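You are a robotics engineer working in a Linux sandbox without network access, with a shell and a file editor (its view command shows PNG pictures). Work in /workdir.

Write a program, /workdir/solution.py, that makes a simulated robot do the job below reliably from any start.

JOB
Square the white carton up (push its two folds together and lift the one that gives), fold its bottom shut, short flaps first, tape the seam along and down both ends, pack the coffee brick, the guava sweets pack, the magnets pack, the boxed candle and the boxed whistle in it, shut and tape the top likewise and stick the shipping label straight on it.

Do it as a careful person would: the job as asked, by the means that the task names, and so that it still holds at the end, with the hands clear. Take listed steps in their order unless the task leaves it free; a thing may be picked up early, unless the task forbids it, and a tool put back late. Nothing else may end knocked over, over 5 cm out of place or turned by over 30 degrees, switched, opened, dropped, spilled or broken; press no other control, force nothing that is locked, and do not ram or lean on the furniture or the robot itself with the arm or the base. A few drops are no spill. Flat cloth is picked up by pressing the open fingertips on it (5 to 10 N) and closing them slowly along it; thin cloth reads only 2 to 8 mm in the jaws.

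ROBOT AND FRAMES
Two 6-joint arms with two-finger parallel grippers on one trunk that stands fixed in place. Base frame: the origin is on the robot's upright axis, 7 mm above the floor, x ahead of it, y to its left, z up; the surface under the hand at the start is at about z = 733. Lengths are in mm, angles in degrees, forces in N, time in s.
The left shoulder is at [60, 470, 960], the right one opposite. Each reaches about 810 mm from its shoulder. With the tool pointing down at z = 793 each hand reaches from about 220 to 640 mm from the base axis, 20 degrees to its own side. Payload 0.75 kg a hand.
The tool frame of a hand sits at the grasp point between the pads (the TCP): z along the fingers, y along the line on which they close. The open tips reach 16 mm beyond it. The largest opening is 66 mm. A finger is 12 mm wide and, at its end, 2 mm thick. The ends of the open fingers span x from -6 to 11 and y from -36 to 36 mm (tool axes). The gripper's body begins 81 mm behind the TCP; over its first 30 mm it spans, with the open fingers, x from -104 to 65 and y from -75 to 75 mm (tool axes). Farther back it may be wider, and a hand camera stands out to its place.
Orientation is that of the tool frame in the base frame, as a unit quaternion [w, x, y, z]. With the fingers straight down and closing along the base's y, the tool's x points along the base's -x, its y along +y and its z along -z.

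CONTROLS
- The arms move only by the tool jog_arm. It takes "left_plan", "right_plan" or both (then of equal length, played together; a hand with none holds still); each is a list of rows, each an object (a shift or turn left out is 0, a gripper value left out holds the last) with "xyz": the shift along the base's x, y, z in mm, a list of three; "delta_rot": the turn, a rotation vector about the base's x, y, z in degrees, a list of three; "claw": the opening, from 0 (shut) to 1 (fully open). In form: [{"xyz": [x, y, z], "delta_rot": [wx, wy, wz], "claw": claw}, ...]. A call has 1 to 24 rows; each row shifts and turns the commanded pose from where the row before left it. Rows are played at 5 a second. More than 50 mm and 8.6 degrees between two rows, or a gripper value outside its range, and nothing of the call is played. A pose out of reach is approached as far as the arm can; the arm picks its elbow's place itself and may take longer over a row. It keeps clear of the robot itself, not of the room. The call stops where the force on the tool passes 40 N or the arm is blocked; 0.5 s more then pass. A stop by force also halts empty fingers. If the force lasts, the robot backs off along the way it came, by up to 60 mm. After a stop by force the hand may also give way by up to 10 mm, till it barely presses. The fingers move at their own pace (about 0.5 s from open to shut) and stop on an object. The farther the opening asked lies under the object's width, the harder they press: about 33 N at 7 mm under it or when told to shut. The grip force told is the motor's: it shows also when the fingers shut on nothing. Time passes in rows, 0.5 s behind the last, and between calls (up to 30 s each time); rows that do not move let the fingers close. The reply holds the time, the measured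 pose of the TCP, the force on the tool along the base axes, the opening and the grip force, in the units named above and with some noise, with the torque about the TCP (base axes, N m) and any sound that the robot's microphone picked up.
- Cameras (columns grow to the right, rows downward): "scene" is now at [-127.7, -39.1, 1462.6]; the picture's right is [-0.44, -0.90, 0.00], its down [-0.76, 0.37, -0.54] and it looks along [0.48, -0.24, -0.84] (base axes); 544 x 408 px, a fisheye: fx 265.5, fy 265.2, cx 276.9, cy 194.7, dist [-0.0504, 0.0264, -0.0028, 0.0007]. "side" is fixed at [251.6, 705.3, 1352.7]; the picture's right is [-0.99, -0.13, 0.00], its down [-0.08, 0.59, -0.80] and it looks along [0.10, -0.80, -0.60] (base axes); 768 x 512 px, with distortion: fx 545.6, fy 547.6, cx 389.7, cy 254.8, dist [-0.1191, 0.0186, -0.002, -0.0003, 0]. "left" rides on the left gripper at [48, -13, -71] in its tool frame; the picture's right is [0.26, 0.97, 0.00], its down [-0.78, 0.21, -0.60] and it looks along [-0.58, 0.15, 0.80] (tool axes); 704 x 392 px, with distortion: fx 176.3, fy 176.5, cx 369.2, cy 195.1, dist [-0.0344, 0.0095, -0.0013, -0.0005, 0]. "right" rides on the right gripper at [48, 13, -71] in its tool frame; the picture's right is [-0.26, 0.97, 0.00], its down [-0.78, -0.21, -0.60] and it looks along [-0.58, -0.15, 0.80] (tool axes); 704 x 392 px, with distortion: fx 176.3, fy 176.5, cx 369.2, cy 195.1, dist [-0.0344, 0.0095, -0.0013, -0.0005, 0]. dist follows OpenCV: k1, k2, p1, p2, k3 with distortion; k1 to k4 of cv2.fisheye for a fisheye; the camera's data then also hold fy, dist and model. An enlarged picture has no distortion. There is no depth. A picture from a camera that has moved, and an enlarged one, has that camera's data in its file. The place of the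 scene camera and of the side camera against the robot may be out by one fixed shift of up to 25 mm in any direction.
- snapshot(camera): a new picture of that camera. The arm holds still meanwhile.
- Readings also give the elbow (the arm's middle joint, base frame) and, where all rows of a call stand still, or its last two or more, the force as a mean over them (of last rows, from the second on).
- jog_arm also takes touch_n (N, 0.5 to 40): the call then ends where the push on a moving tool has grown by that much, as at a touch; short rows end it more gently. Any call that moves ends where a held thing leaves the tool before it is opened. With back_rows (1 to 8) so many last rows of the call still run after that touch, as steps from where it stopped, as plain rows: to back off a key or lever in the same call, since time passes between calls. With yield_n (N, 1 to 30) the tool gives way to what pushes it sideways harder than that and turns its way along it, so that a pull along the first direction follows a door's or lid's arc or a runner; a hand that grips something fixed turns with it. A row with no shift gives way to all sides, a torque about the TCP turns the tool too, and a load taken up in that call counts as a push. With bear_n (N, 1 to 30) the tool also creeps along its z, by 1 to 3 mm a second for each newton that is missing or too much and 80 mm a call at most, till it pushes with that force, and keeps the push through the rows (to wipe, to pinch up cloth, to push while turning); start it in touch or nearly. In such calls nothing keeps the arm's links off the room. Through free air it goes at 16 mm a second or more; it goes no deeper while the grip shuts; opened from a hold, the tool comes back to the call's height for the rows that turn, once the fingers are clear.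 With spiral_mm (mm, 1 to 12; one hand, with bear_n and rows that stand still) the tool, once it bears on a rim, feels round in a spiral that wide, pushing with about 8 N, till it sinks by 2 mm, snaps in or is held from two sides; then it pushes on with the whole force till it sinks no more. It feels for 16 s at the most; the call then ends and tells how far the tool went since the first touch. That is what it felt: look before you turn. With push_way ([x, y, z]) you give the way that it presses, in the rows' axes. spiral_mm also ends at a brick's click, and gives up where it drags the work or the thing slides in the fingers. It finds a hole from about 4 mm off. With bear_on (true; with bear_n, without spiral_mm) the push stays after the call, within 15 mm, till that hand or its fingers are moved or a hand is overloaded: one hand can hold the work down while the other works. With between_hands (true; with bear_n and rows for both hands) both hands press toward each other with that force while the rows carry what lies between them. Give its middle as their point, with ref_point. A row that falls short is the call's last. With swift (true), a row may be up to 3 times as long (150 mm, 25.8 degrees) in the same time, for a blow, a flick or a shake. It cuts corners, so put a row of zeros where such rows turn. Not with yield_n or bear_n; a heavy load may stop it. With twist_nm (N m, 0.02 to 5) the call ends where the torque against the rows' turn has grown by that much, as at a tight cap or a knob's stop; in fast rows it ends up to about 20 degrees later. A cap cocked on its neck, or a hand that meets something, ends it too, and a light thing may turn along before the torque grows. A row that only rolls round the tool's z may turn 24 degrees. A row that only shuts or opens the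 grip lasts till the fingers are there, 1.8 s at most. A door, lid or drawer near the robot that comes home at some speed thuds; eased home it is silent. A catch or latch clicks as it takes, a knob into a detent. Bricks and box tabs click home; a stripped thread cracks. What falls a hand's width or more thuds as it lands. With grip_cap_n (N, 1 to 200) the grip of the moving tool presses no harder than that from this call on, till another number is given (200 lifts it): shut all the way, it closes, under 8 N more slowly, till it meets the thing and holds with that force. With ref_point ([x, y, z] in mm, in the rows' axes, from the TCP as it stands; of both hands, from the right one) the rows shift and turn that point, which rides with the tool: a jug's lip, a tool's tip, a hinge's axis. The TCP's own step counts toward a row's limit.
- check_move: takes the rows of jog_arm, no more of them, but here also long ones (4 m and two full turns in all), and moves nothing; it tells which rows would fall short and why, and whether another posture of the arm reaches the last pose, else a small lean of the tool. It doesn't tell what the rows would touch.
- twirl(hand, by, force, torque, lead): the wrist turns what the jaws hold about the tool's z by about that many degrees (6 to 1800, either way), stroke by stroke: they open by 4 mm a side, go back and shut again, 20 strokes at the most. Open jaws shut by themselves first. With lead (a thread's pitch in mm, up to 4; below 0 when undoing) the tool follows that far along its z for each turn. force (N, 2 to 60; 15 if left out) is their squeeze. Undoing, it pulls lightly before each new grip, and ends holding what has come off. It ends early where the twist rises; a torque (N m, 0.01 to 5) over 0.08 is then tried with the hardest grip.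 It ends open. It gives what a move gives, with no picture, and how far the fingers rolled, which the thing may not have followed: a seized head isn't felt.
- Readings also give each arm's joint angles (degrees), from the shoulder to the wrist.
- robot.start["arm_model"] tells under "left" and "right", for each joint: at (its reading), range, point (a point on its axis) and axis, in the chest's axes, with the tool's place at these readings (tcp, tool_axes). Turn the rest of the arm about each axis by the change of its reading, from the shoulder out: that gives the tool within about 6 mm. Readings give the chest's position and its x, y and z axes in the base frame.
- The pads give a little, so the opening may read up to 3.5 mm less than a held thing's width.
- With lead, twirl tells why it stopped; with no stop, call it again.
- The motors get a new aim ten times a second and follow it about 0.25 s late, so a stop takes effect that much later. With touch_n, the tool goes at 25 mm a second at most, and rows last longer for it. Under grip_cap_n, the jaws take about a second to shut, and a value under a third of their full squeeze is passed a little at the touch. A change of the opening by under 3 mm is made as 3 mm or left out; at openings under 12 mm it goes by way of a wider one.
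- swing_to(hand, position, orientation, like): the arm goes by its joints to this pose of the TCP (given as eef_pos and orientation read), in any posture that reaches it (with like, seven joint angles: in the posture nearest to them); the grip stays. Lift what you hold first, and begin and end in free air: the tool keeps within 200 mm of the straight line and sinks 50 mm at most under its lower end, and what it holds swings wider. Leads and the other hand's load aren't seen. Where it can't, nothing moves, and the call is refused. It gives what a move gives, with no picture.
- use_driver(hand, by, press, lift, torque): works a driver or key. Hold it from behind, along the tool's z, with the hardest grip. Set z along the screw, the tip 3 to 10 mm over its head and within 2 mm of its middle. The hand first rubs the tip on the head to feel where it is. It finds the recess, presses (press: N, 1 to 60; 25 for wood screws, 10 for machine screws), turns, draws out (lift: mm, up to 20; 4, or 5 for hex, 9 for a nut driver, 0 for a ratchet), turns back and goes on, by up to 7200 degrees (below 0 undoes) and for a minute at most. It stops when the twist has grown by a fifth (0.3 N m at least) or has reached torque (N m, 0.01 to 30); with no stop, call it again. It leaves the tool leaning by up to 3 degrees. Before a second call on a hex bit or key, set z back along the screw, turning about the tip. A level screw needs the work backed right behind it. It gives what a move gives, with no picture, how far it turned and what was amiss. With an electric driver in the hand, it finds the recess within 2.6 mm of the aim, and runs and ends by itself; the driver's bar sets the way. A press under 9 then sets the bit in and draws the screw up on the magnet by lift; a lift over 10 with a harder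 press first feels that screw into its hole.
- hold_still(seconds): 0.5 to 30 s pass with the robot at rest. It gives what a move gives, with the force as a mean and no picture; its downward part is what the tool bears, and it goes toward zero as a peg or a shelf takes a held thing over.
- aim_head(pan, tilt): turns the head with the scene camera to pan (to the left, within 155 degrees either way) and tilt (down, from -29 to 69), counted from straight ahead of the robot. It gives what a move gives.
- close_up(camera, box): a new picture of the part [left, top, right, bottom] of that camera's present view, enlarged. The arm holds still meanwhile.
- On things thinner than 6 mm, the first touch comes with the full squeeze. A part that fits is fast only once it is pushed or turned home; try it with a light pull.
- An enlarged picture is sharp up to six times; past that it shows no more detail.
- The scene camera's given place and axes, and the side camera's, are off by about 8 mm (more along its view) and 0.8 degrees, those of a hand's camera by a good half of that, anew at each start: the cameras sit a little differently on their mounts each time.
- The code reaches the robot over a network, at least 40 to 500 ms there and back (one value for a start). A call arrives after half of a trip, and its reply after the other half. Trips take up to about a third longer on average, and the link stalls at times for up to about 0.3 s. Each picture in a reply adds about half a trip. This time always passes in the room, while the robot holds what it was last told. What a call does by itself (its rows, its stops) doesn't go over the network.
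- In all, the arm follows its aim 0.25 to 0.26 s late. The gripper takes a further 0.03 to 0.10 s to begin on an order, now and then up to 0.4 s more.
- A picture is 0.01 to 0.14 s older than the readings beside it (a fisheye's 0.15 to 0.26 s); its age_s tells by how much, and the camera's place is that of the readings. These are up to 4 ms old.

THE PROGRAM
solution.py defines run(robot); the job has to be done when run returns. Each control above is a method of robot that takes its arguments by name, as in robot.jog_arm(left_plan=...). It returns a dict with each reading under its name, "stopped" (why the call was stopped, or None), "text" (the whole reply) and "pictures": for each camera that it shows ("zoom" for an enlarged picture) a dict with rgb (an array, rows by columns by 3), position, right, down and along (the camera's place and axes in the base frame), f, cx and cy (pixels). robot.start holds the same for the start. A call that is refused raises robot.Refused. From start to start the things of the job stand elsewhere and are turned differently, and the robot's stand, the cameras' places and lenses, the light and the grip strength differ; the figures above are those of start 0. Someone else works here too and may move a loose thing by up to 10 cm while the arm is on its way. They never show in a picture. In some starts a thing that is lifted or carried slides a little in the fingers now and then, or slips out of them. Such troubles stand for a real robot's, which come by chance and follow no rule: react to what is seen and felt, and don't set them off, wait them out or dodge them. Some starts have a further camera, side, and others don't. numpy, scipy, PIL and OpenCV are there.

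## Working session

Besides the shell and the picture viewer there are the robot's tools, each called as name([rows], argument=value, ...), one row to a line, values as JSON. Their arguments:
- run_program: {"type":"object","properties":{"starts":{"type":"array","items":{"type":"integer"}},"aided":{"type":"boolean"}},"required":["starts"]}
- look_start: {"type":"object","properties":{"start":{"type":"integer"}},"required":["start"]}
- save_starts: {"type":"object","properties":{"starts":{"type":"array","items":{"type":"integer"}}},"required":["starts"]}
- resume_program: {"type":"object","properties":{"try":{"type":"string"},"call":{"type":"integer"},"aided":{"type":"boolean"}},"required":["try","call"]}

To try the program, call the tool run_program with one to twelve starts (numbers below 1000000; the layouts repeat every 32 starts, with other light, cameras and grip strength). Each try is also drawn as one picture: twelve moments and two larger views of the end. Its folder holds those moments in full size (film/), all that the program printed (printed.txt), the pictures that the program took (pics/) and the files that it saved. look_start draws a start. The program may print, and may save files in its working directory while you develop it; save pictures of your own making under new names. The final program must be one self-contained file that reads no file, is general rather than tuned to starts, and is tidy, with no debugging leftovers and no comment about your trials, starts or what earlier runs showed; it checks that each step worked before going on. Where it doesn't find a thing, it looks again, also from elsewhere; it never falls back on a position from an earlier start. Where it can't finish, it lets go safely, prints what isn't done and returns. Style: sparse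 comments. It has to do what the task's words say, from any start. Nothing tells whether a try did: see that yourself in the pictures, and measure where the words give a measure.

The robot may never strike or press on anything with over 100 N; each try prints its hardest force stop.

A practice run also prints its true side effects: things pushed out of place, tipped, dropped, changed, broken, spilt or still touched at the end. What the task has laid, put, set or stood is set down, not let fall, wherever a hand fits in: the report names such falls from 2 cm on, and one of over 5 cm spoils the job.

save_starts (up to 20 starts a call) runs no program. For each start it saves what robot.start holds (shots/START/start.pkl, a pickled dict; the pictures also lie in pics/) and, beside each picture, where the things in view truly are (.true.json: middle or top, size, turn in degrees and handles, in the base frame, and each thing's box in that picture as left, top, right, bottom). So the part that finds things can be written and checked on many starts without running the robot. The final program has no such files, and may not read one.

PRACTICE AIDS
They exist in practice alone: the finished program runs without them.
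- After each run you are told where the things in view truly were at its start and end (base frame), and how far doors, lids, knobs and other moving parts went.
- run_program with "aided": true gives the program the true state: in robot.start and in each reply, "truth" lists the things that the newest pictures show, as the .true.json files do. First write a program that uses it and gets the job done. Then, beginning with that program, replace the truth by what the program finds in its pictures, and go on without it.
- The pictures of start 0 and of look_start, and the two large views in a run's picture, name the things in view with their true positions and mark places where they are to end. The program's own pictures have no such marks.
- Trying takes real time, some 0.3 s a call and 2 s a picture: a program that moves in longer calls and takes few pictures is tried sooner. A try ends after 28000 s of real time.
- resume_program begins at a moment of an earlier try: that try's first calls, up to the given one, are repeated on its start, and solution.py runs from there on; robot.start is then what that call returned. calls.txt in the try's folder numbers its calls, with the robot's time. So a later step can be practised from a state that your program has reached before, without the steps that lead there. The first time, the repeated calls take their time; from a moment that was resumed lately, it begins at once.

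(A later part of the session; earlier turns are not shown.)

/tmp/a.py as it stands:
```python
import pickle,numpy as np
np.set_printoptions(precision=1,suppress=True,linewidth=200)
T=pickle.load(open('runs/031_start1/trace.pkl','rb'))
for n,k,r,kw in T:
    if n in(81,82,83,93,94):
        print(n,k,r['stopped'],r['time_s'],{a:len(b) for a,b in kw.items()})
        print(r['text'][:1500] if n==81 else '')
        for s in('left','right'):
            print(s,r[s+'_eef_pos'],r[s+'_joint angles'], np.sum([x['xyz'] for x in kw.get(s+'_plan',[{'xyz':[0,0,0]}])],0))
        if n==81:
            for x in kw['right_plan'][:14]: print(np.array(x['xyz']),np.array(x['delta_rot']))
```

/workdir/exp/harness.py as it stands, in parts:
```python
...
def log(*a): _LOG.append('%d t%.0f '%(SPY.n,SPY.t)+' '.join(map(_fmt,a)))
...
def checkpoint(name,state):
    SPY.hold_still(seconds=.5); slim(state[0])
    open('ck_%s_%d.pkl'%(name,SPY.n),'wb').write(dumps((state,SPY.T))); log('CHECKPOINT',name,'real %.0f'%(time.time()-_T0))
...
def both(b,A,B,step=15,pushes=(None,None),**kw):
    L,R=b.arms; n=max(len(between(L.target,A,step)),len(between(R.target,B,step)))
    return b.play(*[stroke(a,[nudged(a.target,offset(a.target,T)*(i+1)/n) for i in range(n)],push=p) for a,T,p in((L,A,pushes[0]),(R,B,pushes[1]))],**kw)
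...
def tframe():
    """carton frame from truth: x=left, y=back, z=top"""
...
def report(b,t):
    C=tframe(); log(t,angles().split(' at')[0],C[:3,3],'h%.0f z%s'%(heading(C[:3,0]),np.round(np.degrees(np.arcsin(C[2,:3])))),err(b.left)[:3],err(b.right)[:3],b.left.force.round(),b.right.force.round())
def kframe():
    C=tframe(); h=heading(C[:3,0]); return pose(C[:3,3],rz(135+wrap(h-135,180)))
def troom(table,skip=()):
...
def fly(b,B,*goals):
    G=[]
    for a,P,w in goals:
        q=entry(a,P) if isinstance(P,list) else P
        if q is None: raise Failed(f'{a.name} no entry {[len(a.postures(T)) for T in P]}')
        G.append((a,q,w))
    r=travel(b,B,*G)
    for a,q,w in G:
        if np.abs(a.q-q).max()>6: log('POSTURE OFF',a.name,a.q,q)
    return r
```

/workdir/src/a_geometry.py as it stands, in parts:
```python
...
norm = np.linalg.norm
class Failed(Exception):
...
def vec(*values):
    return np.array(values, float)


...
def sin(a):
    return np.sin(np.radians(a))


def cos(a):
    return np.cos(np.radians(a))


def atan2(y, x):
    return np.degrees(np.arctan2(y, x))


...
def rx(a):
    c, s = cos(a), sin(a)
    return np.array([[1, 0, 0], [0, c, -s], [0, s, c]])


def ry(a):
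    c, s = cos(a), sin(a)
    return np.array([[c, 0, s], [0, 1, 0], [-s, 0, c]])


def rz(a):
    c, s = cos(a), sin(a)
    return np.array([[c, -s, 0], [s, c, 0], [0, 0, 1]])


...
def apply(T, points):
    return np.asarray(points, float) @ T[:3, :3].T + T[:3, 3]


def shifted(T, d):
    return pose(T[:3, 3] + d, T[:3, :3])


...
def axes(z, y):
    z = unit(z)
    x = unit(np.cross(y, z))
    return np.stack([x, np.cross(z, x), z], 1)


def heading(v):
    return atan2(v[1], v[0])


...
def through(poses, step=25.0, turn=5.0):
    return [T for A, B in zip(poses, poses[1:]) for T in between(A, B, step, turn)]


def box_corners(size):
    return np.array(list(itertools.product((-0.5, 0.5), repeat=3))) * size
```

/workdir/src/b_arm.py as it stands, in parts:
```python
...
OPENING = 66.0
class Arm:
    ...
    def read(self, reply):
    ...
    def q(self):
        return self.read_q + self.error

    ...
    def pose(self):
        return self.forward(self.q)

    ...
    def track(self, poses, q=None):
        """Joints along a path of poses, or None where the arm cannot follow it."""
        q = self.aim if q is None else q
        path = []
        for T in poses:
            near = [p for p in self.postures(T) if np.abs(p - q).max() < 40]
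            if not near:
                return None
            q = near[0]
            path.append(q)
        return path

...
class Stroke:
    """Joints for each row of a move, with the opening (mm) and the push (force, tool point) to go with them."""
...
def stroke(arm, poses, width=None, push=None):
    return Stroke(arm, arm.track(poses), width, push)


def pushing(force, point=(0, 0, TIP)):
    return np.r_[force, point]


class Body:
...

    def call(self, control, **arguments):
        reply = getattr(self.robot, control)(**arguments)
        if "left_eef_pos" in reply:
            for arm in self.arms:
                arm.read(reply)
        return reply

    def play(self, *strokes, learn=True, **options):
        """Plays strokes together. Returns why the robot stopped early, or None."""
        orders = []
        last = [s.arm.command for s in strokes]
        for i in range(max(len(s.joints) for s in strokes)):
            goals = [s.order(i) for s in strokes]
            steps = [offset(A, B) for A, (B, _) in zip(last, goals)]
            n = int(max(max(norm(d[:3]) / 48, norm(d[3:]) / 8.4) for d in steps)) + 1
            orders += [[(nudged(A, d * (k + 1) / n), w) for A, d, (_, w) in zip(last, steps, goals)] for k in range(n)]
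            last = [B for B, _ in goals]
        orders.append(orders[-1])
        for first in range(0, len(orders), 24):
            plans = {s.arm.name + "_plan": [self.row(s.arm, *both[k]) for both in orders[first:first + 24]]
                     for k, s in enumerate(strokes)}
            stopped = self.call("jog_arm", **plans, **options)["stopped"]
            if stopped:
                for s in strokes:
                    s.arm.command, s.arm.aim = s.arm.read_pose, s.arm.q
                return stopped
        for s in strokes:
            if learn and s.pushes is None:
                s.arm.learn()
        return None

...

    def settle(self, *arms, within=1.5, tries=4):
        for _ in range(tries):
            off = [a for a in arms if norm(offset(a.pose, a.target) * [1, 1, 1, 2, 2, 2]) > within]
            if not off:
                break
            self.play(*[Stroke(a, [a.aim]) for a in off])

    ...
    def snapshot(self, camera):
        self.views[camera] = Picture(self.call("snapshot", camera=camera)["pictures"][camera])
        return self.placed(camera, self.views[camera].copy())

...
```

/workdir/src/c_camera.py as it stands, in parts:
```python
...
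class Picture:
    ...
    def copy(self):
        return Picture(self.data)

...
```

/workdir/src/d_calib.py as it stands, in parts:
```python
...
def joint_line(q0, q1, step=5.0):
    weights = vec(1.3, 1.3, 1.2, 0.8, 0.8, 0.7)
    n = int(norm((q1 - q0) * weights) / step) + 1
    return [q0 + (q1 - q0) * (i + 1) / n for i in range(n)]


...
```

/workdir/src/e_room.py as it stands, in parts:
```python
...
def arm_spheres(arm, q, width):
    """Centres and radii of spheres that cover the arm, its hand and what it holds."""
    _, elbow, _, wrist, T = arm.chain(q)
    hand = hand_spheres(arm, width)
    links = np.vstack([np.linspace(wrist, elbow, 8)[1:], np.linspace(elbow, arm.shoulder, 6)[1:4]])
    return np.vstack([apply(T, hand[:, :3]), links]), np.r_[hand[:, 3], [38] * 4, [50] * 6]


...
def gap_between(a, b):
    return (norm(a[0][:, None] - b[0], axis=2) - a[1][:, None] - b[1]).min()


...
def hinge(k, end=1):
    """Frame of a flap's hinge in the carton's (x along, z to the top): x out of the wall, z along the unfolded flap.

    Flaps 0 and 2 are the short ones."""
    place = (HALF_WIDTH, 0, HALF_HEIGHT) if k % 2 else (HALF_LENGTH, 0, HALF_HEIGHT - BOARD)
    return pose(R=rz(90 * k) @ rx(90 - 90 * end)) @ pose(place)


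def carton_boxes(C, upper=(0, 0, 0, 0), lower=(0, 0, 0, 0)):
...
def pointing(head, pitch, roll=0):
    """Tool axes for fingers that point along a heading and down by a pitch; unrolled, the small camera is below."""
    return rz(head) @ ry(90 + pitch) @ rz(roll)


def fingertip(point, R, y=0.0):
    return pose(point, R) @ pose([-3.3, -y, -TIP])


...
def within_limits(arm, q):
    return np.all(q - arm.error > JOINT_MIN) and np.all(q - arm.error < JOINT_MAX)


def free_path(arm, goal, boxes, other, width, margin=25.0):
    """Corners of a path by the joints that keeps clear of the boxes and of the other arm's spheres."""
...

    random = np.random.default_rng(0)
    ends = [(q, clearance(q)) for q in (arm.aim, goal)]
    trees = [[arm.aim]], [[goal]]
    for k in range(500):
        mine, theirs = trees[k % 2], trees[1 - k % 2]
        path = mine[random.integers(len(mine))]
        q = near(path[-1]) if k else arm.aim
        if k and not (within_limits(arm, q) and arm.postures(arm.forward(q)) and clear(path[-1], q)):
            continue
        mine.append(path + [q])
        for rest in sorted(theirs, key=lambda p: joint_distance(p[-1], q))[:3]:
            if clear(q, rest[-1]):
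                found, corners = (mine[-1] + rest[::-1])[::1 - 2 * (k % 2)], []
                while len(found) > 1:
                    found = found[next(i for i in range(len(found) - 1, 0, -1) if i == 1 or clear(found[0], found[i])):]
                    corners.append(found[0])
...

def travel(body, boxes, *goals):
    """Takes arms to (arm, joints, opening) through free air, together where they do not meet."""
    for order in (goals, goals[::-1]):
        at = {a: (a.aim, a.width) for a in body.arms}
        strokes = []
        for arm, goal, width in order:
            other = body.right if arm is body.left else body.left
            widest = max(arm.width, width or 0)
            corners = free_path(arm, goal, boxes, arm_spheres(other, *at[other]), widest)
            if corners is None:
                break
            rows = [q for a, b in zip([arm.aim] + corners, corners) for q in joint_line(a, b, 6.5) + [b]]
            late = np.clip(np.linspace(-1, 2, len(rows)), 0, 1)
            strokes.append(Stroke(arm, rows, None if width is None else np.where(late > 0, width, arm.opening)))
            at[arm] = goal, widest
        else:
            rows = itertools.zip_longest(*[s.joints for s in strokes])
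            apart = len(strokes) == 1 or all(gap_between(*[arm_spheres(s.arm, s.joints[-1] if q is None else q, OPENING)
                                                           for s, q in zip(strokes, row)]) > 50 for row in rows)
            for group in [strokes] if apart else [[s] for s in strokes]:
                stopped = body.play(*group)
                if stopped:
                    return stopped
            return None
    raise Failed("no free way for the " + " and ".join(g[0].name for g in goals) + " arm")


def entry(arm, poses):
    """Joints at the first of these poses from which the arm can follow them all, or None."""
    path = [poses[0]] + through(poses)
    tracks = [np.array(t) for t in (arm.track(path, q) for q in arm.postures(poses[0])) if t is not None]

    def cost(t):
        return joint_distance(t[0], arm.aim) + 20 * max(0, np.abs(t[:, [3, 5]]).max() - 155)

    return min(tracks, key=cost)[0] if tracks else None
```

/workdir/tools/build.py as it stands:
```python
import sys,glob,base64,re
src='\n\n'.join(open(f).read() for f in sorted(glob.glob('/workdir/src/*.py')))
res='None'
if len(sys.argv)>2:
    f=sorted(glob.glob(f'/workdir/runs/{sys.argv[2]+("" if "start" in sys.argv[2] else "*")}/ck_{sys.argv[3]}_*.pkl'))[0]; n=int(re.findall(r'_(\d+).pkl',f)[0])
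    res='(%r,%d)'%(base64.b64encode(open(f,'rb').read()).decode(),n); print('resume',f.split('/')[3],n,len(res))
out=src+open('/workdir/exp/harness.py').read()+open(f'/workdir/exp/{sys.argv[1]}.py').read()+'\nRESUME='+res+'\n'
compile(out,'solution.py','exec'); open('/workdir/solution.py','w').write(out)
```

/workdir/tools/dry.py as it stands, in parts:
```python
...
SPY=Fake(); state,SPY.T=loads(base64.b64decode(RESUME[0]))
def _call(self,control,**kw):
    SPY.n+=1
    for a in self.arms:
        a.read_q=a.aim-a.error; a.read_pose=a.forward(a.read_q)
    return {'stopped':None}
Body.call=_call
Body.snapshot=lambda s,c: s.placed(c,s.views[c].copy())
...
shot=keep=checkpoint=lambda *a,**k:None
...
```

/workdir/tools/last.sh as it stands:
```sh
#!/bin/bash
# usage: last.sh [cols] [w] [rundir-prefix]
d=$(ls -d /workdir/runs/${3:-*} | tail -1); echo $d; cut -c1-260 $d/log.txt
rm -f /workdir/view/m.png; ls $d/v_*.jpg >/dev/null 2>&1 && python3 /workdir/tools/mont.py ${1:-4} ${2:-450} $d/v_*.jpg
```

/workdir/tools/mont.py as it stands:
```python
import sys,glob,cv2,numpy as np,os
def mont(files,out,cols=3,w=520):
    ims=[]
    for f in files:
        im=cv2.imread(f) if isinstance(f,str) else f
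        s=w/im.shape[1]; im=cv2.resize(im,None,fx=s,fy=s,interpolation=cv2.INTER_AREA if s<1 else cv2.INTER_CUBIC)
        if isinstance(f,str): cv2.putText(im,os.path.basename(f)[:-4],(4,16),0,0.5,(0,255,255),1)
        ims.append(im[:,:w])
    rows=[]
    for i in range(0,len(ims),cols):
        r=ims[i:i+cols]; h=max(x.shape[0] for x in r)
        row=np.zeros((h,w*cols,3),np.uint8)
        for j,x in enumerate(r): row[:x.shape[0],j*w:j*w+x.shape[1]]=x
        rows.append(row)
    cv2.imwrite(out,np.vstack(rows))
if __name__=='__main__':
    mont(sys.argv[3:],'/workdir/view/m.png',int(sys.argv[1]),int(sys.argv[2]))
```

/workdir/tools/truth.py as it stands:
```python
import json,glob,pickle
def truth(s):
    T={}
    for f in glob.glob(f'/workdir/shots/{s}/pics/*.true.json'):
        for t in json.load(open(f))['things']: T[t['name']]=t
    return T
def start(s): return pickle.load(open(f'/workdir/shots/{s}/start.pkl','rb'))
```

```bash
cd /workdir && sed -i "/r\['text'\]/d" /tmp/a.py && python3 /tmp/a.py; grep -n swing_to -B3 -A6 exp/e2.py | cut -c1-220; grep -h -i "swing" runs/00[1-6]*/printed.txt runs/00[1-6]*/calls.txt 2>/dev/null | cut -c1-300 | head
```

```text
81 jog_arm None 156.7 {'left_plan': 24, 'right_plan': 24}
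left [441.2, 199.9, 935.2] [13.8, 27.3, 0.0, 124.5, -62.1, -76.1, -8.9] [140.2 -79.3 -99.2]
right [460.0, -259.6, 845.8] [27.2, 15.3, 0.0, 125.3, 64.3, 1.4, -61.9] [  -6.4   36.3 -113.9]
[  4.6  -2.5 -18.9] [-4.1 -1.1  0.6]
[  4.6  -2.5 -18.9] [-4.1 -1.1  0.6]
[  7.4  -7.2 -21.8] [-5.7 -4.9  1. ]
[  7.   -7.8 -19.6] [-5.7 -5.   1.5]
[  6.7  -7.9 -17.2] [-5.7 -5.1  1.9]
[  6.4  -7.6 -14.7] [-5.7 -5.1  2.4]
[  6.2  -6.9 -12.3] [-5.6 -5.2  2.8]
[ 5.8 -5.9 -9.9] [-5.6 -5.2  3.1]
[ 5.4 -4.6 -7.7] [-5.5 -5.2  3.4]
[ 4.9 -3.  -5.6] [-5.3 -5.2  3.7]
[ 4.2 -1.2 -3.7] [-5.2 -5.3  3.9]
[ 3.3  0.6 -2. ] [-5.  -5.3  4.1]
[ 2.2  2.6 -0.5] [-4.8 -5.3  4.2]
[0.9 4.4 0.8] [-4.6 -5.4  4.3]
82 jog_arm None 157.4 {'left_plan': 1, 'right_plan': 1}
left [441.4, 199.7, 935.2] [13.8, 27.4, 0.0, 124.5, -62.1, -76.1, -8.9] [0. 0. 0.]
right [460.0, -259.6, 845.8] [27.2, 15.3, 0.0, 125.3, 64.6, 1.4, -62.1] [0. 0. 0.]
83 jog_arm None 158.2 {'left_plan': 11, 'right_plan': 11}
left [446.6, 196.5, 931.1] [14.1, 28.9, 0.0, 122.9, -62.0, -76.3, -13.2] [ 36.3 -36.1 -58.6]
right [460.3, -259.0, 846.3] [27.5, 15.3, 0.0, 125.4, 64.3, 0.8, -62.0] [-38.6  77.9   2.6]
93 jog_arm None 182.0 {'left_plan': 24, 'right_plan': 24}
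left [447.4, 229.0, 945.5] [31.5, 1.4, 0.0, 127.8, -38.7, -1.4, 14.2] [107.9 112.8   8.8]
right [414.4, -198.0, 964.4] [19.8, 13.3, 0.0, 102.3, -130.9, -64.0, 91.8] [-65.3  55.2  66. ]
94 jog_arm None 182.8 {'left_plan': 12, 'right_plan': 12}
left [446.6, 228.3, 944.7] [31.8, 1.5, 0.0, 127.7, -39.1, -0.9, 15.1] [ -62.5 -103.3   32.6]
right [414.4, -198.0, 964.4] [19.8, 13.3, 0.0, 102.3, -130.9, -64.0, 91.8] [0. 0. 0.]
3-    b.rec(robot.start,'start')
4-    for h,sg in (('left',1),('right',-1)):
5-        b.go(h,[300,450*sg,1080],D)
6:        r=b.rec(robot.swing_to(hand=h,position=[300,450*sg,1080],orientation=[0,0,1,0]),'swing'); print(r['time_s'],r[h+'_eef_pos'],r['text'][-150:])
7-    b.rec(robot.aim_head(pan=0,tilt=55),'head'); robot.hold_still(seconds=.5)
8-    p=b.snap('scene')
9-    for X in ([420,300,740],[420,0,740],[420,-300,740]): b.zoom('scene',X,2.5,p)
10-    for h,sg in (('left',1),('right',-1)):
11-        n=0
12-        while n<22:
--
16-            if (Q@A(-.58,.15*sg,.8))[2]>-.5 or not b.ok(h,P,Q): continue
17-            r=b.go(h,P,Q); b.snap(h); n+=1
18-            if r['stopped']: print(r['stopped'])
19:        b.go(h,[300,450*sg,1080],b.R[h]) if b.ok(h,A(300,450*sg,1080),b.R[h]) else b.rec(robot.swing_to(hand=h,position=[300,450*sg,1080],orientation=[0,0,1,0]),'swing')
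20-    b.save(); print(time.time()-t0)
2 3.6 s swing_to
4 7.8 s swing_to
2 3.2 s swing_to
4 7.8 s swing_to
2 3.0 s swing_to
4 7.5 s swing_to
```

```bash
cd /workdir && python3 - <<'E'
s=open('src/b_arm.py').read()
s=s.replace('''            stopped = self.call("jog_arm", **plans, **options)["stopped"]
            if stopped:
''','''            reply = self.call("jog_arm", **plans, **options)
            stopped = reply["stopped"] or ("out of reach" if "out of reach" in reply["text"] else None)
            if stopped:
''')
s=s.replace('''    def settle(self''','''    def swing(self, arm, q):
        """Takes the wrist through its straight position, which rows cannot do."""
        T = arm.command = arm.order(q, None)
        x, y, z, w = Rotation.from_matrix(T[:3, :3]).as_quat()
        return self.call("swing_to", hand=arm.name, position=T[:3, 3].tolist(), orientation=[w, x, y, z],
                         like=np.insert(q - arm.error, 2, 0).tolist())["stopped"]

    def settle(self''')
s=s.replace("if np.abs(p - q).max() < 40]","if np.abs(p - q).max() < 40 and p[4] * np.sign(q[4]) > 6]")
open('src/b_arm.py','w').write(s)
s=open('src/e_room.py').read()
old=s[s.index('def travel('):s.index('def entry(')]
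new='''def travel(body, boxes, *goals):
    """Takes arms to (arm, joints, opening) through free air, together where they do not meet."""
    for order in (goals, goals[::-1]):
        at = {a: (a.aim, a.width) for a in body.arms}
        strokes = []
        for arm, goal, width in order:
            widest = max(arm.width, width or 0)
            corners = free_path(arm, goal, boxes, arm_spheres(body.other(arm), *at[body.other(arm)]), widest)
            if corners is None:
                break
            rows = [q for a, b in zip([arm.aim] + corners, corners) for q in joint_line(a, b, 6.5) + [b]]
            late = np.linspace(-1, 2, len(rows)) > 0
            strokes.append(Stroke(arm, rows, None if width is None else np.where(late, width, arm.opening)))
            at[arm] = goal, widest
        else:
            break
    else:
        raise Failed("no free way for the " + " and ".join(g[0].name for g in goals) + " arm")
    flips = any(s.arm.aim[4] * q[4] < 0 for s in strokes for q in s.joints)
    if len(strokes) == 2 and not flips and all(
            gap_between(*[arm_spheres(s.arm, s.joints[min(i, len(s.joints) - 1)], OPENING) for s in strokes]) > 50
            for i in range(max(len(s.joints) for s in strokes))):
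        return body.play(*strokes)
    for s in strokes:
        bends = [np.sign(q[4]) * (abs(q[4]) > 14 or q is s.joints[-1]) for q in s.joints]
        for bend, rows in itertools.groupby(range(len(bends)), bends.__getitem__):
            rows = list(rows)
            stopped = bend * s.arm.aim[4] < 0 and body.swing(s.arm, s.joints[rows[0]])
            if bend and not stopped:
                stopped = body.play(Stroke(s.arm, [s.joints[i] for i in rows], None if s.widths is None else s.widths[rows]))
            if stopped:
                return stopped
    return None


'''
s=s.replace(old,new)
s=s.replace("if k and not (within_limits(arm, q) and","if k and not (within_limits(arm, q) and abs(q[4]) > 20 and")
open('src/e_room.py','w').write(s)
s=open('src/b_arm.py').read()
s=s.replace('''    def call(self, control''','''    def other(self, arm):
        return self.right if arm is self.left else self.left

    def call(self, control''')
open('src/b_arm.py','w').write(s)
s=open('tools/dry.py').read()
s=s.replace("return {'stopped':None}\nBody","return {'stopped':None,'text':''}\nBody")
open('tools/dry.py','w').write(s)
s=open('exp/harness.py').read()
s=s.replace("log('POSTURE OFF',a.name,a.q,q)","raise Failed(f'POSTURE OFF {a.name} {a.q} {q}')")
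open('exp/harness.py','w').write(s)
E
python3 tools/build.py e14 025 one && python3 tools/dry.py
```

```text
resume 025_start1 79 27539
dry ok 23 calls
```

resume_program(try="025_start1", call=79, aided=true)

```text
start 1: the program ran to its end; ended at 182 s after 15 calls; force stops 0; side effects: none; picture: runs/032_start1/film.png
truly, at the start (base frame, mm): white carton middle [433.0, -7.0, 745.0], turned -100.0 degrees; coffee brick middle [365.0, 309.0, 761.0], turned -56.0 degrees; white carton inside top [389.0, 1.0, 831.0], turned -100.0 degrees; guava sweets pack middle [524.0, 325.0, 758.0], turned 149.0 degrees; magnets pack middle [521.0, 165.0, 755.0], turned 177.0 degrees; boxed candle middle [633.0, 269.0, 762.0], turned 73.0 degrees; boxed whistle middle [641.0, 83.0, 760.0], turned -138.0 degrees; shipping label middle [708.0, -240.0, 818.0], turned -105.0 degrees; white carton back bottom flap middle [311.0, -158.0, 754.0], turned to 0.0 degrees (shut 90.0, open 0.0); white carton left bottom flap middle [350.0, 43.0, 752.0], turned to 0.0 degrees (shut 90.0, open 0.0); white carton right bottom flap middle [309.0, -193.0, 748.0], turned to -0.0 degrees (shut 90.0, open 0.0); white carton left wall middle [438.0, 28.0, 752.0], turned to 2.0 degrees (shut 90.0, open 0.0); white carton front bottom flap middle [340.0, 9.0, 745.0], turned to 0.0 degrees (shut 90.0, open 0.0); white carton back wall middle [404.0, -174.0, 754.0], turned to 178.0 degrees (shut 90.0, open 0.0); white carton right wall middle [398.0, -209.0, 748.0], turned to 2.0 degrees (shut 90.0, open 0.0); white carton left top flap middle [527.0, 13.0, 752.0], turned to 0.0 degrees (shut 90.0, open 0.0)
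truly, at the end (base frame, mm): white carton middle [469.0, -43.0, 879.0], turned -81.0 degrees; coffee brick middle [363.0, 320.0, 761.0], turned -57.0 degrees; white carton inside top [555.0, -28.0, 924.0], turned -81.0 degrees; guava sweets pack middle [524.0, 325.0, 758.0], turned 149.0 degrees; magnets pack middle [519.0, 182.0, 755.0], turned 173.0 degrees; boxed candle middle [633.0, 269.0, 762.0], turned 73.0 degrees; boxed whistle middle [662.0, 82.0, 760.0], turned -129.0 degrees; shipping label middle [708.0, -240.0, 818.0], turned -105.0 degrees; white carton right wall middle [576.0, -161.0, 879.0], turned to 81.3 degrees (shut 90.0, open 0.0); white carton right bottom flap middle [576.0, -162.0, 969.0], turned to -0.0 degrees (shut 90.0, open 0.0); white carton right top flap middle [576.0, -161.0, 789.0], turned to 0.0 degrees (shut 90.0, open 0.0); white carton left wall middle [536.0, 79.0, 879.0], turned to 81.3 degrees (shut 90.0, open 0.0); white carton front bottom flap middle [464.0, -43.0, 973.0], turned to -6.4 degrees (shut 90.0, open 0.0); white carton left bottom flap middle [537.0, 48.0, 956.0], turned to 46.7 degrees (shut 90.0, open 0.0); red tape gun middle [473.0, -392.0, 772.0], turned 13.0 degrees; white carton front top flap middle [470.0, -43.0, 786.0], turned to 1.0 degrees (shut 90.0, open 0.0)
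truly, parts that move: white carton back bottom flap turns from 90 (shut) to 0 (open) degrees: 0 at the start, -1.2 to 0 on the way, -1.2 at the end; white carton left bottom flap turns from 90 (shut) to 0 (open) degrees: 0 at the start, 0 to 46.9 on the way, 46.7 at the end; white carton right bottom flap turns from 90 (shut) to 0 (open) degrees: -0 at the start, -0 to -0 on the way, -0 at the end; white carton left wall turns from 90 (shut) to 0 (open) degrees: 2 at the start, 2 to 89.6 on the way, 81.3 at the end; white carton front bottom flap turns from 90 (shut) to 0 (open) degrees: 0 at the start, -6.4 to 0 on the way, -6.4 at the end; white carton back wall turns from 90 (shut) to 0 (open) degrees: 178 at the start, 90.4 to 178 on the way, 90.4 at the end; white carton right wall turns from 90 (shut) to 0 (open) degrees: 2 at the start, 2 to 89.6 on the way, 81.3 at the end; white carton left top flap turns from 90 (shut) to 0 (open) degrees: 0 at the start, 0 to 0 on the way, 0 at the end
<run_path>.Failed: left no entry [2, 2, 2, 0, 0]
```

```bash
cd /workdir && tools/last.sh 3 500
```

```text
/workdir/runs/032_start1
80 t154 start W86/94.2 B[47 0 0? -1] T[0? -0 0? 0] [451.7  -5.9 831.9] h73 z[ 0. 89. -1.] [-3.  -0.7 -3.2] [-1.5 -0.  -1. ] [ 1.  1. -5.] [ 6.  2. -2.]
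86 t168 touch W87/92.8 B[47 0 0? -1] T[0 -0 0? 0] [455.2  -4.  831.9] h73 z[ 0. 90. -0.] [ 4.3  4.3 -1.5] [ 1.7 -1.9 -0.8] [-4.  5.  4.] [-4. -6.  5.]
87 t169 squeeze W90/90.4 B[47 0 0? -1] T[0 -0 0? 0] [454.6  -4.8 832.1] h72 z[-0. 90.  0.] [ 3.7  2.3 -2. ] [ 0.9 -0.1 -0.7] [ 2. 11.  1.] [ -5. -12.   4.]
88 t175 0 W81/90.4 B[47 -0 -6 -1?] T[0 0 1 0?] [555.9 -41.2 879.3] h100 z[  0.   0. -90.] [-5.6 -6.3  2.2] [-7.3 10.8  1.9] [ 2.  0. -4.] [-6. -2.  0.]
89 t178 23 W81/90.4 B[47 -0 -6 -1?] T[0 0 1 0?] [555.9 -41.2 879.3] h100 z[  0.   0. -90.] [-1.9 -5.5  4.3] [-7.5  9.9  2.4] [ 1. -1.  2.] [1. 0. 3.]
91 t181 free W81/90.4 B[47 -0 -6 -1?] T[0? 0 1 0?] [555.8 -41.1 879.3] h100 z[ -0.  -0. -90.] [-1.2  0.3 -2.1] [0.1 1.3 1.2] [ 4. -4. -3.] [-7. -1.  2.]
94 t182 CHECKPOINT up real 26
94 t182 
 line 897, in main|fly(b,troom(table,['carton'])+carton_boxes(K),*[(a,[f(a,0,20),f(a,0),f(a,45),f(a,90),f(a,120)],66) for a in b.|
 line 873, in fly|if q is None: raise Failed(f'{a.name} no entry {[len(a.postures(T)) for T in P]}')|<run_path>.Failed: left no entry [2, 2, 2, 0, 0]
94 t182 END real 26
```

View /workdir/view/m.png

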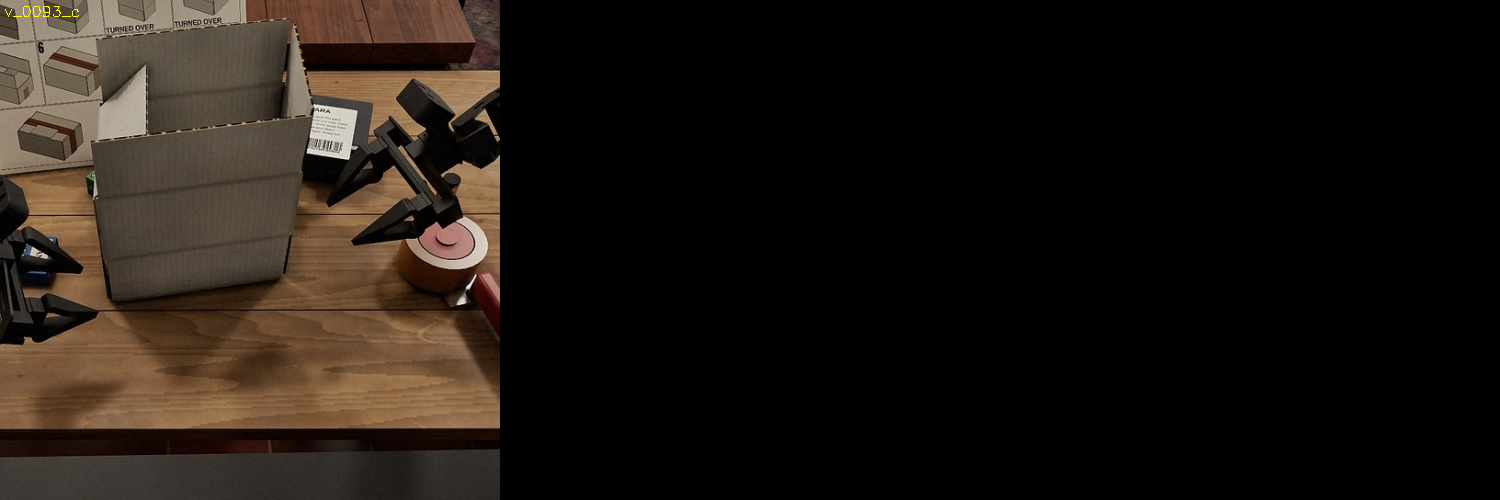

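```bash
cd /workdir && ls runs/032_start1/film; cat tools/mont.py; cat exp/e16.py; python3 tools/mont.py 4 480 $(ls runs/032_start1/film/*.png | tail -10 | head -8)
```

```text
00_153s.png
01_153s.png
02_154s.png
03_154s.png
04_165s.png
05_165s.png
06_175s.png
07_175s.png
08_181s.png
09_181s.png
10_182s.png
11_182s.png
import sys,glob,cv2,numpy as np,os
def mont(files,out,cols=3,w=520):
    ims=[]
    for f in files:
        im=cv2.imread(f) if isinstance(f,str) else f
        s=w/im.shape[1]; im=cv2.resize(im,None,fx=s,fy=s,interpolation=cv2.INTER_AREA if s<1 else cv2.INTER_CUBIC)
        if isinstance(f,str): cv2.putText(im,os.path.basename(f)[:-4],(4,16),0,0.5,(0,255,255),1)
        ims.append(im[:,:w])
    rows=[]
    for i in range(0,len(ims),cols):
        r=ims[i:i+cols]; h=max(x.shape[0] for x in r)
        row=np.zeros((h,w*cols,3),np.uint8)
        for j,x in enumerate(r): row[:x.shape[0],j*w:j*w+x.shape[1]]=x
        rows.append(row)
    cv2.imwrite(out,np.vstack(rows))
if __name__=='__main__':
    mont(sys.argv[3:],'/workdir/view/m.png',int(sys.argv[1]),int(sys.argv[2]))
def main(robot,st):
    b,table=st
    L,R=b.arms
    b.snapshot('scene')
    def rep(t):
        C=tframe(); log(t,angles()[:4],C[:3,3].round(),np.round(np.degrees(np.arcsin(C[2,:3]))),*[apply(inv(C)@a.pose,[3.3,0,16]).round() for a in b.arms],L.force.round(),R.force.round())
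    for mode in(0,1):
        C0=tframe()
        def hl(C,off=0): return C@fingertip([124+off,25,0],axes([-cos(25),0,sin(25)],Y))
        def hr(C,off=0):
            if mode: return C@fingertip([-124-off,25,0],axes([cos(25),0,sin(25)],-Y))
            h=heading(C[:3,0]); return fingertip(apply(C,[-124-off,25,0]),pointing(h-np.clip((h-60)*.5,0,42),25))
        lift=lambda T:shifted(T,80*Z)
        if not mode: enter(b,(L,[lift(hl(C0,50)),hl(C0)]),width=66)
        enter(b,(R,[lift(hr(C0,50)),hr(C0)]),width=66*mode)
        both(b,hl(C0,20),hr(C0,20)); rep('near')
        for o in(6,3,0): both(b,hl(C0,o),hr(C0,o),5,learn=False); rep('touch %d'%o)
        SPY.hold_still(seconds=2); rep('wait')
        def go(Cs,f=7): 
            b.play(stroke(L,[hl(C) for C in Cs],push=[pushing(-f*C[:3,0]) for C in Cs]),stroke(R,[hr(C) for C in Cs],push=[pushing(f*C[:3,0]) for C in Cs]))
        go([C0]*2); rep('squeeze'); SPY.hold_still(seconds=2); rep('wait'); shot(b,'r','right'); shot(b,'l','left')
        go(between(C0,shifted(C0,40*Z),10)); rep('up'); SPY.hold_still(seconds=3); rep('wait')
        go(between(shifted(C0,40*Z),C0,10)); rep('down')
        both(b,hl(C0,10),hr(C0,10),2,learn=False);both(b,hl(C0,40),hr(C0,40),8); rep('free')
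```

View /workdir/view/m.png

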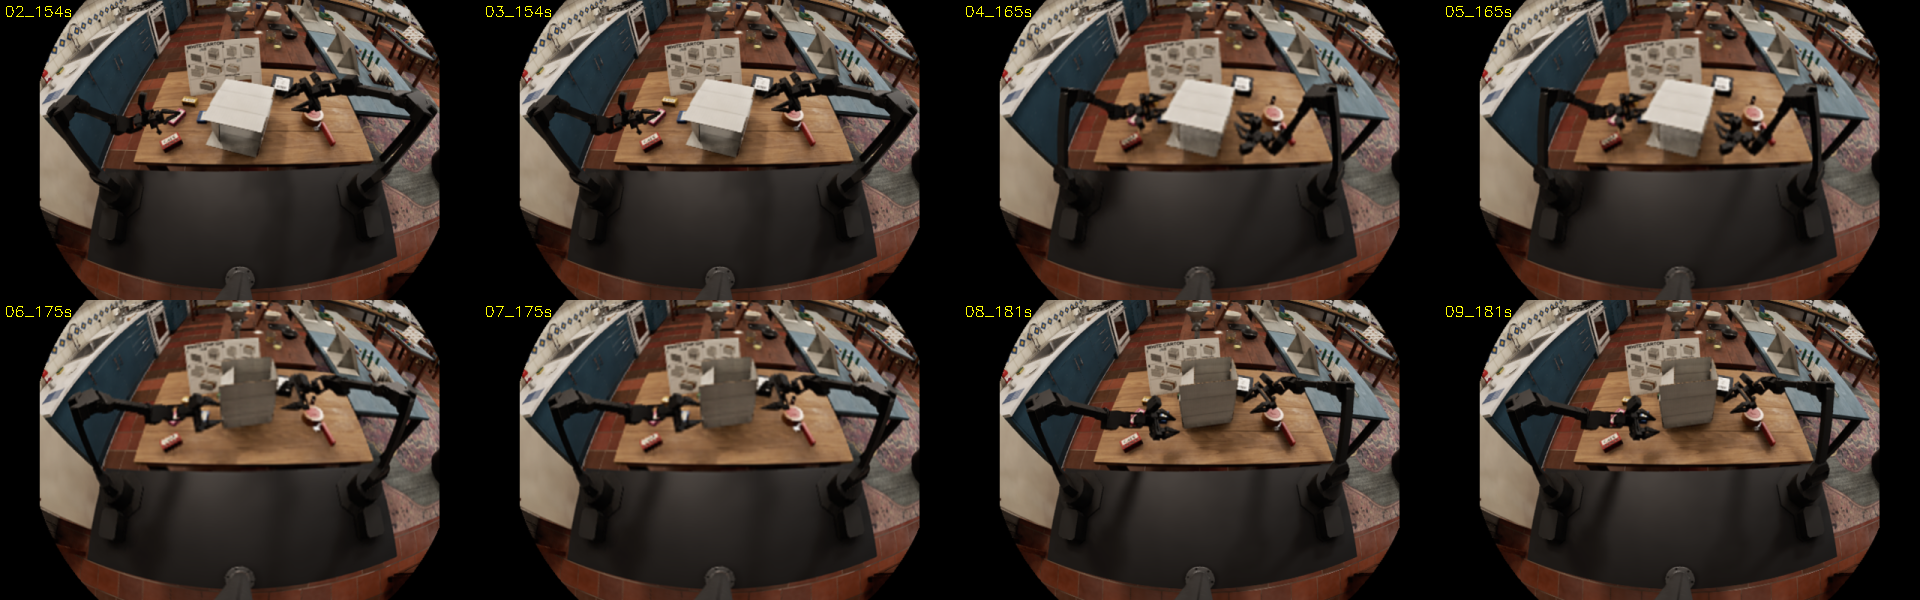

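```bash
cd /workdir && cat tools/load.py | head -60; cat > /tmp/a.py <<'E'
exec(open('/workdir/tools/load.py').read())
C0=pose([452,-6,89],rz(73)@rx(90)); C1=pose([385,-70,137],rz(108)@rx(180))
Cs=through([C0,shifted(C0,70*Z),shifted(C1,40*Z)],15,4)
print([round(apply(C,box_corners([248,178,274]))[:,2].min()) for C in Cs])
E
python3 /tmp/a.py
```

```text
import glob,pickle,sys,json,time
sys.path.insert(0,'/workdir/tools')
from truth import *
from mont import mont
for _f in sorted(glob.glob('/workdir/src/*.py')): exec(compile(open(_f).read(),_f,'exec'))
np.set_printoptions(precision=2,suppress=True,linewidth=200)
exec(open('/workdir/exp/harness.py').read()); SPY=None
np.set_printoptions(precision=2,suppress=True,linewidth=200)
def kept(pat): return [loads(open(f,'rb').read()) for f in sorted(glob.glob('/workdir/runs/'+pat))]
def ortho(p,F,xr,yr,z,res=4,grid=10):
    xs=np.arange(xr[0],xr[1],1/res); ys=np.arange(yr[1],yr[0],-1/res)
    P=np.stack([*np.meshgrid(xs,ys),np.full((len(ys),len(xs)),z)],-1)
    im=p.sample(apply(F,P))[...,::-1].copy(); ov=im.copy()
    for x in range(xr[0],xr[1],grid):
        cv2.line(ov,(int((x-xr[0])*res),0),(int((x-xr[0])*res),9999),(255,255,0),1)
        if x%(2*grid)==0:
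            for i in(im,ov): cv2.putText(i,str(x),(int((x-xr[0])*res),12),0,.4,(255,255,255))
    for y in range(yr[0],yr[1],grid):
        cv2.line(ov,(0,int((yr[1]-y)*res)),(9999,int((yr[1]-y)*res)),(255,255,0),1)
        if y%(2*grid)==0:
            for i in(im,ov): cv2.putText(i,str(y),(0,int((yr[1]-y)*res)),0,.4,(255,255,255))
    return cv2.addWeighted(im,.7,ov,.3,0)
def arms():
    st=start(0); A=Arm('left',st),Arm('right',st)
    for a in A: a.aim=PARKED
    return A
def draw(sph,boxes,at=(380,0,900),k=.75,size=(520,440),views=((0,90),(0,0),(90,0)),text=''):
    out=[]
    for az,el in views:
        R=rz(az)@ry(el); right,up,dep=-R[:,1],R[:,2],R[:,0]
        im=np.full((size[1],size[0],3),255,np.uint8)
        px=lambda P:np.int32(np.c_[(P-at)@right*k+size[0]/2,-(P-at)@up*k+size[1]/2])
        for (c,r),col in zip(sph,((200,120,60),(60,60,200))):
            g=gaps(c,r,boxes).min(0)
            for p,rr,gg in zip(px(c),r,g): cv2.circle(im,tuple(map(int,p)),max(1,int(rr*k)),col if gg>-1 else (255,0,255),1 if gg>-1 else 2)
        for T,s in boxes:
            P=px(apply(T,box_corners(s)))
            for i in range(8):
                for b_ in(1,2,4):
                    if not i&b_: cv2.line(im,tuple(map(int,P[i])),tuple(map(int,P[i|b_])),(0,0,0))
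        cv2.putText(im,text,(3,14),0,.5,(0,100,0)); im[-1]=0; im[:,-1]=0; out.append(im)
    return np.hstack(out)
def replay(run,ck):
    global SPY
    class S: T={}; fresh=set(); n=0; t=0
    SPY=S(); st,SPY.T=loads(open(glob.glob(f'/workdir/runs/{ck}')[0],'rb').read()); b=st[0]
    for n,k,r,kw in pickle.load(open(glob.glob(f'/workdir/runs/{run}*/trace.pkl')[0],'rb')):
        Spy.note(SPY,r); SPY.n=n; SPY.t=r.get('time_s',0)
        if 'left_eef_pos' in r:
            for a in b.arms: a.read(r)
            yield n,k,b,kw
[14, 28, 42, 56, 70, 60, 50, 41, 33, 25, 18, 12, 7, 2, -1, -4, -6, -7, -7, -7, -5, -2, 1, 6, 11, 17, 24, 32, 40]
```

```bash
cd /workdir && cat > exp/lib1.py <<'E'
def cpose(s): return pose(s[:3],rz(s[3])@rx(s[4]))
def cstate(C):
    h=heading(C[:3,0]); M=rz(-h)@C[:3,:3]; return np.r_[C[:3,3],h,(round(atan2(M[2,1],M[1,1])/90)*90)%360]
def carry(b,table,s0,s1,al=(30,30),roll=1,high=215,f=8,y0=20):
    L,R=b.arms
    s0=np.r_[s0,al[0]]; s1=np.r_[s1,al[1]]; a0=s0.copy(); a1=s1.copy(); a0[2]=a1[2]=table+high
    S=[s0]
    for A,B,k in((s0,a0,1),(a0,a1,1),(a1,s1+[0,0,15,0,0,0],1),(s1+[0,0,15,0,0,0],s1,.25)):
        n=int(max(norm((B-A)[:3])/16,norm((B-A)[3:])/5)/k)+1; S+=list(np.linspace(A,B,n+1)[1:])
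    def h(a,s,off=0): return cpose(s)@fingertip([a.side*(126+off),y0,0],axes([-a.side*cos(s[5]),0,sin(s[5])],roll*a.side*Y))
    fly(b,troom(table),*[(a,[shifted(h(a,s0,30),20*Z)]+[h(a,s) for s in S],66) for a in b.arms])
    both(b,h(L,s0,20),h(R,s0,20)); both(b,h(L,s0),h(R,s0),5,learn=False); report(b,'touch')
    def go(S): b.play(*[stroke(a,[h(a,s) for s in S],push=[pushing(-f*a.side*cpose(s)[:3,0]) for s in S]) for a in b.arms])
    go([s0]*2); report(b,'squeeze')
    for k in range(0,len(S),23): go(S[k:k+23]); report(b,k)
    both(b,h(L,s1),h(R,s1),5,learn=False);both(b,h(L,s1,30),h(R,s1,30),8); report(b,'free'); b.snapshot('scene')
E
sed -i "s#+open(f'/workdir/exp/{sys.argv\[1\]}.py')#+open('/workdir/exp/lib1.py').read()+open(f'/workdir/exp/{sys.argv[1]}.py')#" tools/build.py
cat > exp/e14.py <<'E'
def main(robot,st):
    b,table=st
    L,R=b.arms
    b.snapshot('scene'); rep=lambda t:report(b,t)
    s1=vec(385,-70,table+137,108,180); C1=cpose(s1)
    carry(b,table,cstate(tframe()),s1)
    shot(b,'c','scene',C1[:3,3],600)
    checkpoint('up',(b,table))
    K=pose(C1[:3,3],rz(108)) if not SPY.fresh else kframe()
    def f(a,t,off=0): return K@hinge(1-a.side)@fingertip(apply(pose(R=ry(-t)),[4+off,0,68]),pointing(180,np.interp(t,[0,90,130],[45,65,70])))
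    fly(b,troom(table,['carton'])+carton_boxes(K),*[(a,[f(a,0,20),f(a,0),f(a,45),f(a,90),f(a,120)],66) for a in b.arms]); t0=0
    for t in(30,60,80,90,100,110,120):
        b.play(*[stroke(a,[f(a,u) for u in np.linspace(t0,t,(t-t0)//5+1)]) for a in b.arms],learn=False); t0=t; rep('fold %d'%t)
    shot(b,'f','scene',C1[:3,3],600)
    b.play(*[stroke(a,[f(a,u,5) for u in np.linspace(t,20,15)]) for a in b.arms],learn=False); rep('back')
    shot(b,'f','scene',C1[:3,3],600)
    checkpoint('short',(b,table))
E
python3 tools/build.py e14 025 one && python3 tools/dry.py
```

```text
resume 025_start1 79 27539
dry ok 23 calls
```

resume_program(try="025_start1", call=79, aided=true)

```text
start 1: the program ran to its end; ended at 182 s after 15 calls; force stops 0; side effects: order carton back is still touched; picture: runs/033_start1/film.png
truly, at the start (base frame, mm): white carton middle [433.0, -7.0, 745.0], turned -100.0 degrees; coffee brick middle [365.0, 309.0, 761.0], turned -56.0 degrees; white carton inside top [389.0, 1.0, 831.0], turned -100.0 degrees; guava sweets pack middle [524.0, 325.0, 758.0], turned 149.0 degrees; magnets pack middle [521.0, 165.0, 755.0], turned 177.0 degrees; boxed candle middle [633.0, 269.0, 762.0], turned 73.0 degrees; boxed whistle middle [641.0, 83.0, 760.0], turned -138.0 degrees; shipping label middle [708.0, -240.0, 818.0], turned -105.0 degrees; white carton back bottom flap middle [311.0, -158.0, 754.0], turned to 0.0 degrees (shut 90.0, open 0.0); white carton left bottom flap middle [350.0, 43.0, 752.0], turned to 0.0 degrees (shut 90.0, open 0.0); white carton right bottom flap middle [309.0, -193.0, 748.0], turned to -0.0 degrees (shut 90.0, open 0.0); white carton left wall middle [438.0, 28.0, 752.0],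 turned to 2.0 degrees (shut 90.0, open 0.0); white carton front bottom flap middle [340.0, 9.0, 745.0], turned to 0.0 degrees (shut 90.0, open 0.0); white carton back wall middle [404.0, -174.0, 754.0], turned to 178.0 degrees (shut 90.0, open 0.0); white carton right wall middle [398.0, -209.0, 748.0], turned to 2.0 degrees (shut 90.0, open 0.0); white carton left top flap middle [527.0, 13.0, 752.0], turned to 0.0 degrees (shut 90.0, open 0.0)
truly, at the end (base frame, mm): white carton middle [374.0, -12.0, 745.0], turned -94.0 degrees; coffee brick middle [363.0, 320.0, 761.0], turned -57.0 degrees; guava sweets pack middle [524.0, 325.0, 758.0], turned 149.0 degrees; magnets pack middle [519.0, 182.0, 755.0], turned 173.0 degrees; boxed candle middle [633.0, 269.0, 762.0], turned 73.0 degrees; boxed whistle middle [654.0, 82.0, 760.0], turned -131.0 degrees; shipping label middle [708.0, -240.0, 818.0], turned -105.0 degrees; white carton right top flap middle [456.0, -143.0, 831.0], turned to -0.0 degrees (shut 90.0, open 0.0); white carton left wall middle [382.0, 105.0, 831.0], turned to 86.8 degrees (shut 90.0, open 0.0); white carton back wall middle [374.0, -21.0, 918.0], turned to 93.2 degrees (shut 90.0, open 0.0); white carton left bottom flap middle [302.0, 80.0, 830.0], turned to 44.8 degrees (shut 90.0, open 0.0); white carton back bottom flap middle [280.0, -15.0, 918.0], turned to -0.0 degrees (shut 90.0, open 0.0); white carton right wall middle [367.0, -138.0, 831.0], turned to 86.8 degrees (shut 90.0, open 0.0); white carton left top flap middle [471.0, 100.0, 831.0], turned to 0.1 degrees (shut 90.0, open 0.0); white carton back top flap middle [468.0, -27.0, 918.0], turned to 0.1 degrees (shut 90.0, open 0.0); red tape gun middle [473.0, -392.0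, 772.0], turned 13.0 degrees
truly, parts that move: white carton back bottom flap turns from 90 (shut) to 0 (open) degrees: 0 at the start, -1.2 to 0 on the way, -0 at the end; white carton left bottom flap turns from 90 (shut) to 0 (open) degrees: 0 at the start, 0 to 46.9 on the way, 44.8 at the end; white carton right bottom flap turns from 90 (shut) to 0 (open) degrees: -0 at the start, -0 to -0 on the way, 0 at the end; white carton left wall turns from 90 (shut) to 0 (open) degrees: 2 at the start, 2 to 89.7 on the way, 86.8 at the end; white carton front bottom flap turns from 90 (shut) to 0 (open) degrees: 0 at the start, 0 to 0 on the way, 0 at the end; white carton back wall turns from 90 (shut) to 0 (open) degrees: 178 at the start, 90.3 to 178 on the way, 93.2 at the end; white carton right wall turns from 90 (shut) to 0 (open) degrees: 2 at the start, 2 to 89.7 on the way, 86.8 at the end; white carton left top flap turns from 90 (shut) to 0 (open) degrees: 0 at the start, 0 to 0.1 on the way, 0.1 at the end
<run_path>.Failed: no free way for the left and right arm
```

```bash
cd /workdir && tools/last.sh 3 500
```

```text
/workdir/runs/033_start1
86 t168 touch W87/93.1 B[47 0 0? -1] T[0 -0 0? 0] [454.7  -3.5 831.9] h73 z[ 0. 90. -0.] [ 4.2  4.5 -2.5] [ 0.9 -1.6 -0.6] [-4.  4.  3.] [-3. -6.  4.]
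87 t169 squeeze W90/90.3 B[47 0 0? -1] T[0 -0 0? 0] [453.7  -4.8 832.6] h72 z[ 0. 89. -1.] [ 3.5  2.2 -2. ] [ 0.4  0.  -0.1] [ 1. 10. -0.] [ -5. -12.   3.]
88 t174 0 W84/96.1 B[45 0? 0? -0] T[0 -0 0? 0] [375.5 -20.7 832.6] h87 z[ 0. 89. -1.] [-6.3 -6.5  1.2] [-6.9 10.2  2.8] [ 4. -1. -3.] [-6. -1.  0.]
89 t178 23 W87/93.2 B[45 0? 0? -0] T[0 -0 0? 0] [374.1 -16.5 831.2] h86 z[-0. 90. -0.] [  3.7 -14.2  43. ] [-8.  11.1  2.8] [-1.  2. 26.] [1. 1. 2.]
91 t181 free W87/93.2 B[45 0? 0? -0] T[0 -0 0? 0] [374.1 -16.5 831.2] h86 z[-0. 90. -0.] [ 8.5 -9.4 42.9] [-0.1  1.6  1.3] [ 4. -4. 24.] [-6. -0.  2.]
94 t182 CHECKPOINT up real 28
94 t182 
 line 905, in main|fly(b,troom(table,['carton'])+carton_boxes(K),*[(a,[f(a,0,20),f(a,0),f(a,45),f(a,90),f(a,120)],66) for a in b.|
 line 875, in fly|r=travel(b,B,*G)|
 line 729, in travel|raise Failed("no free way for the " + " and ".join(g[0].name for g in goals) + " arm")|<run_path>.Failed: no free way for the left and right arm
94 t182 END real 37
```

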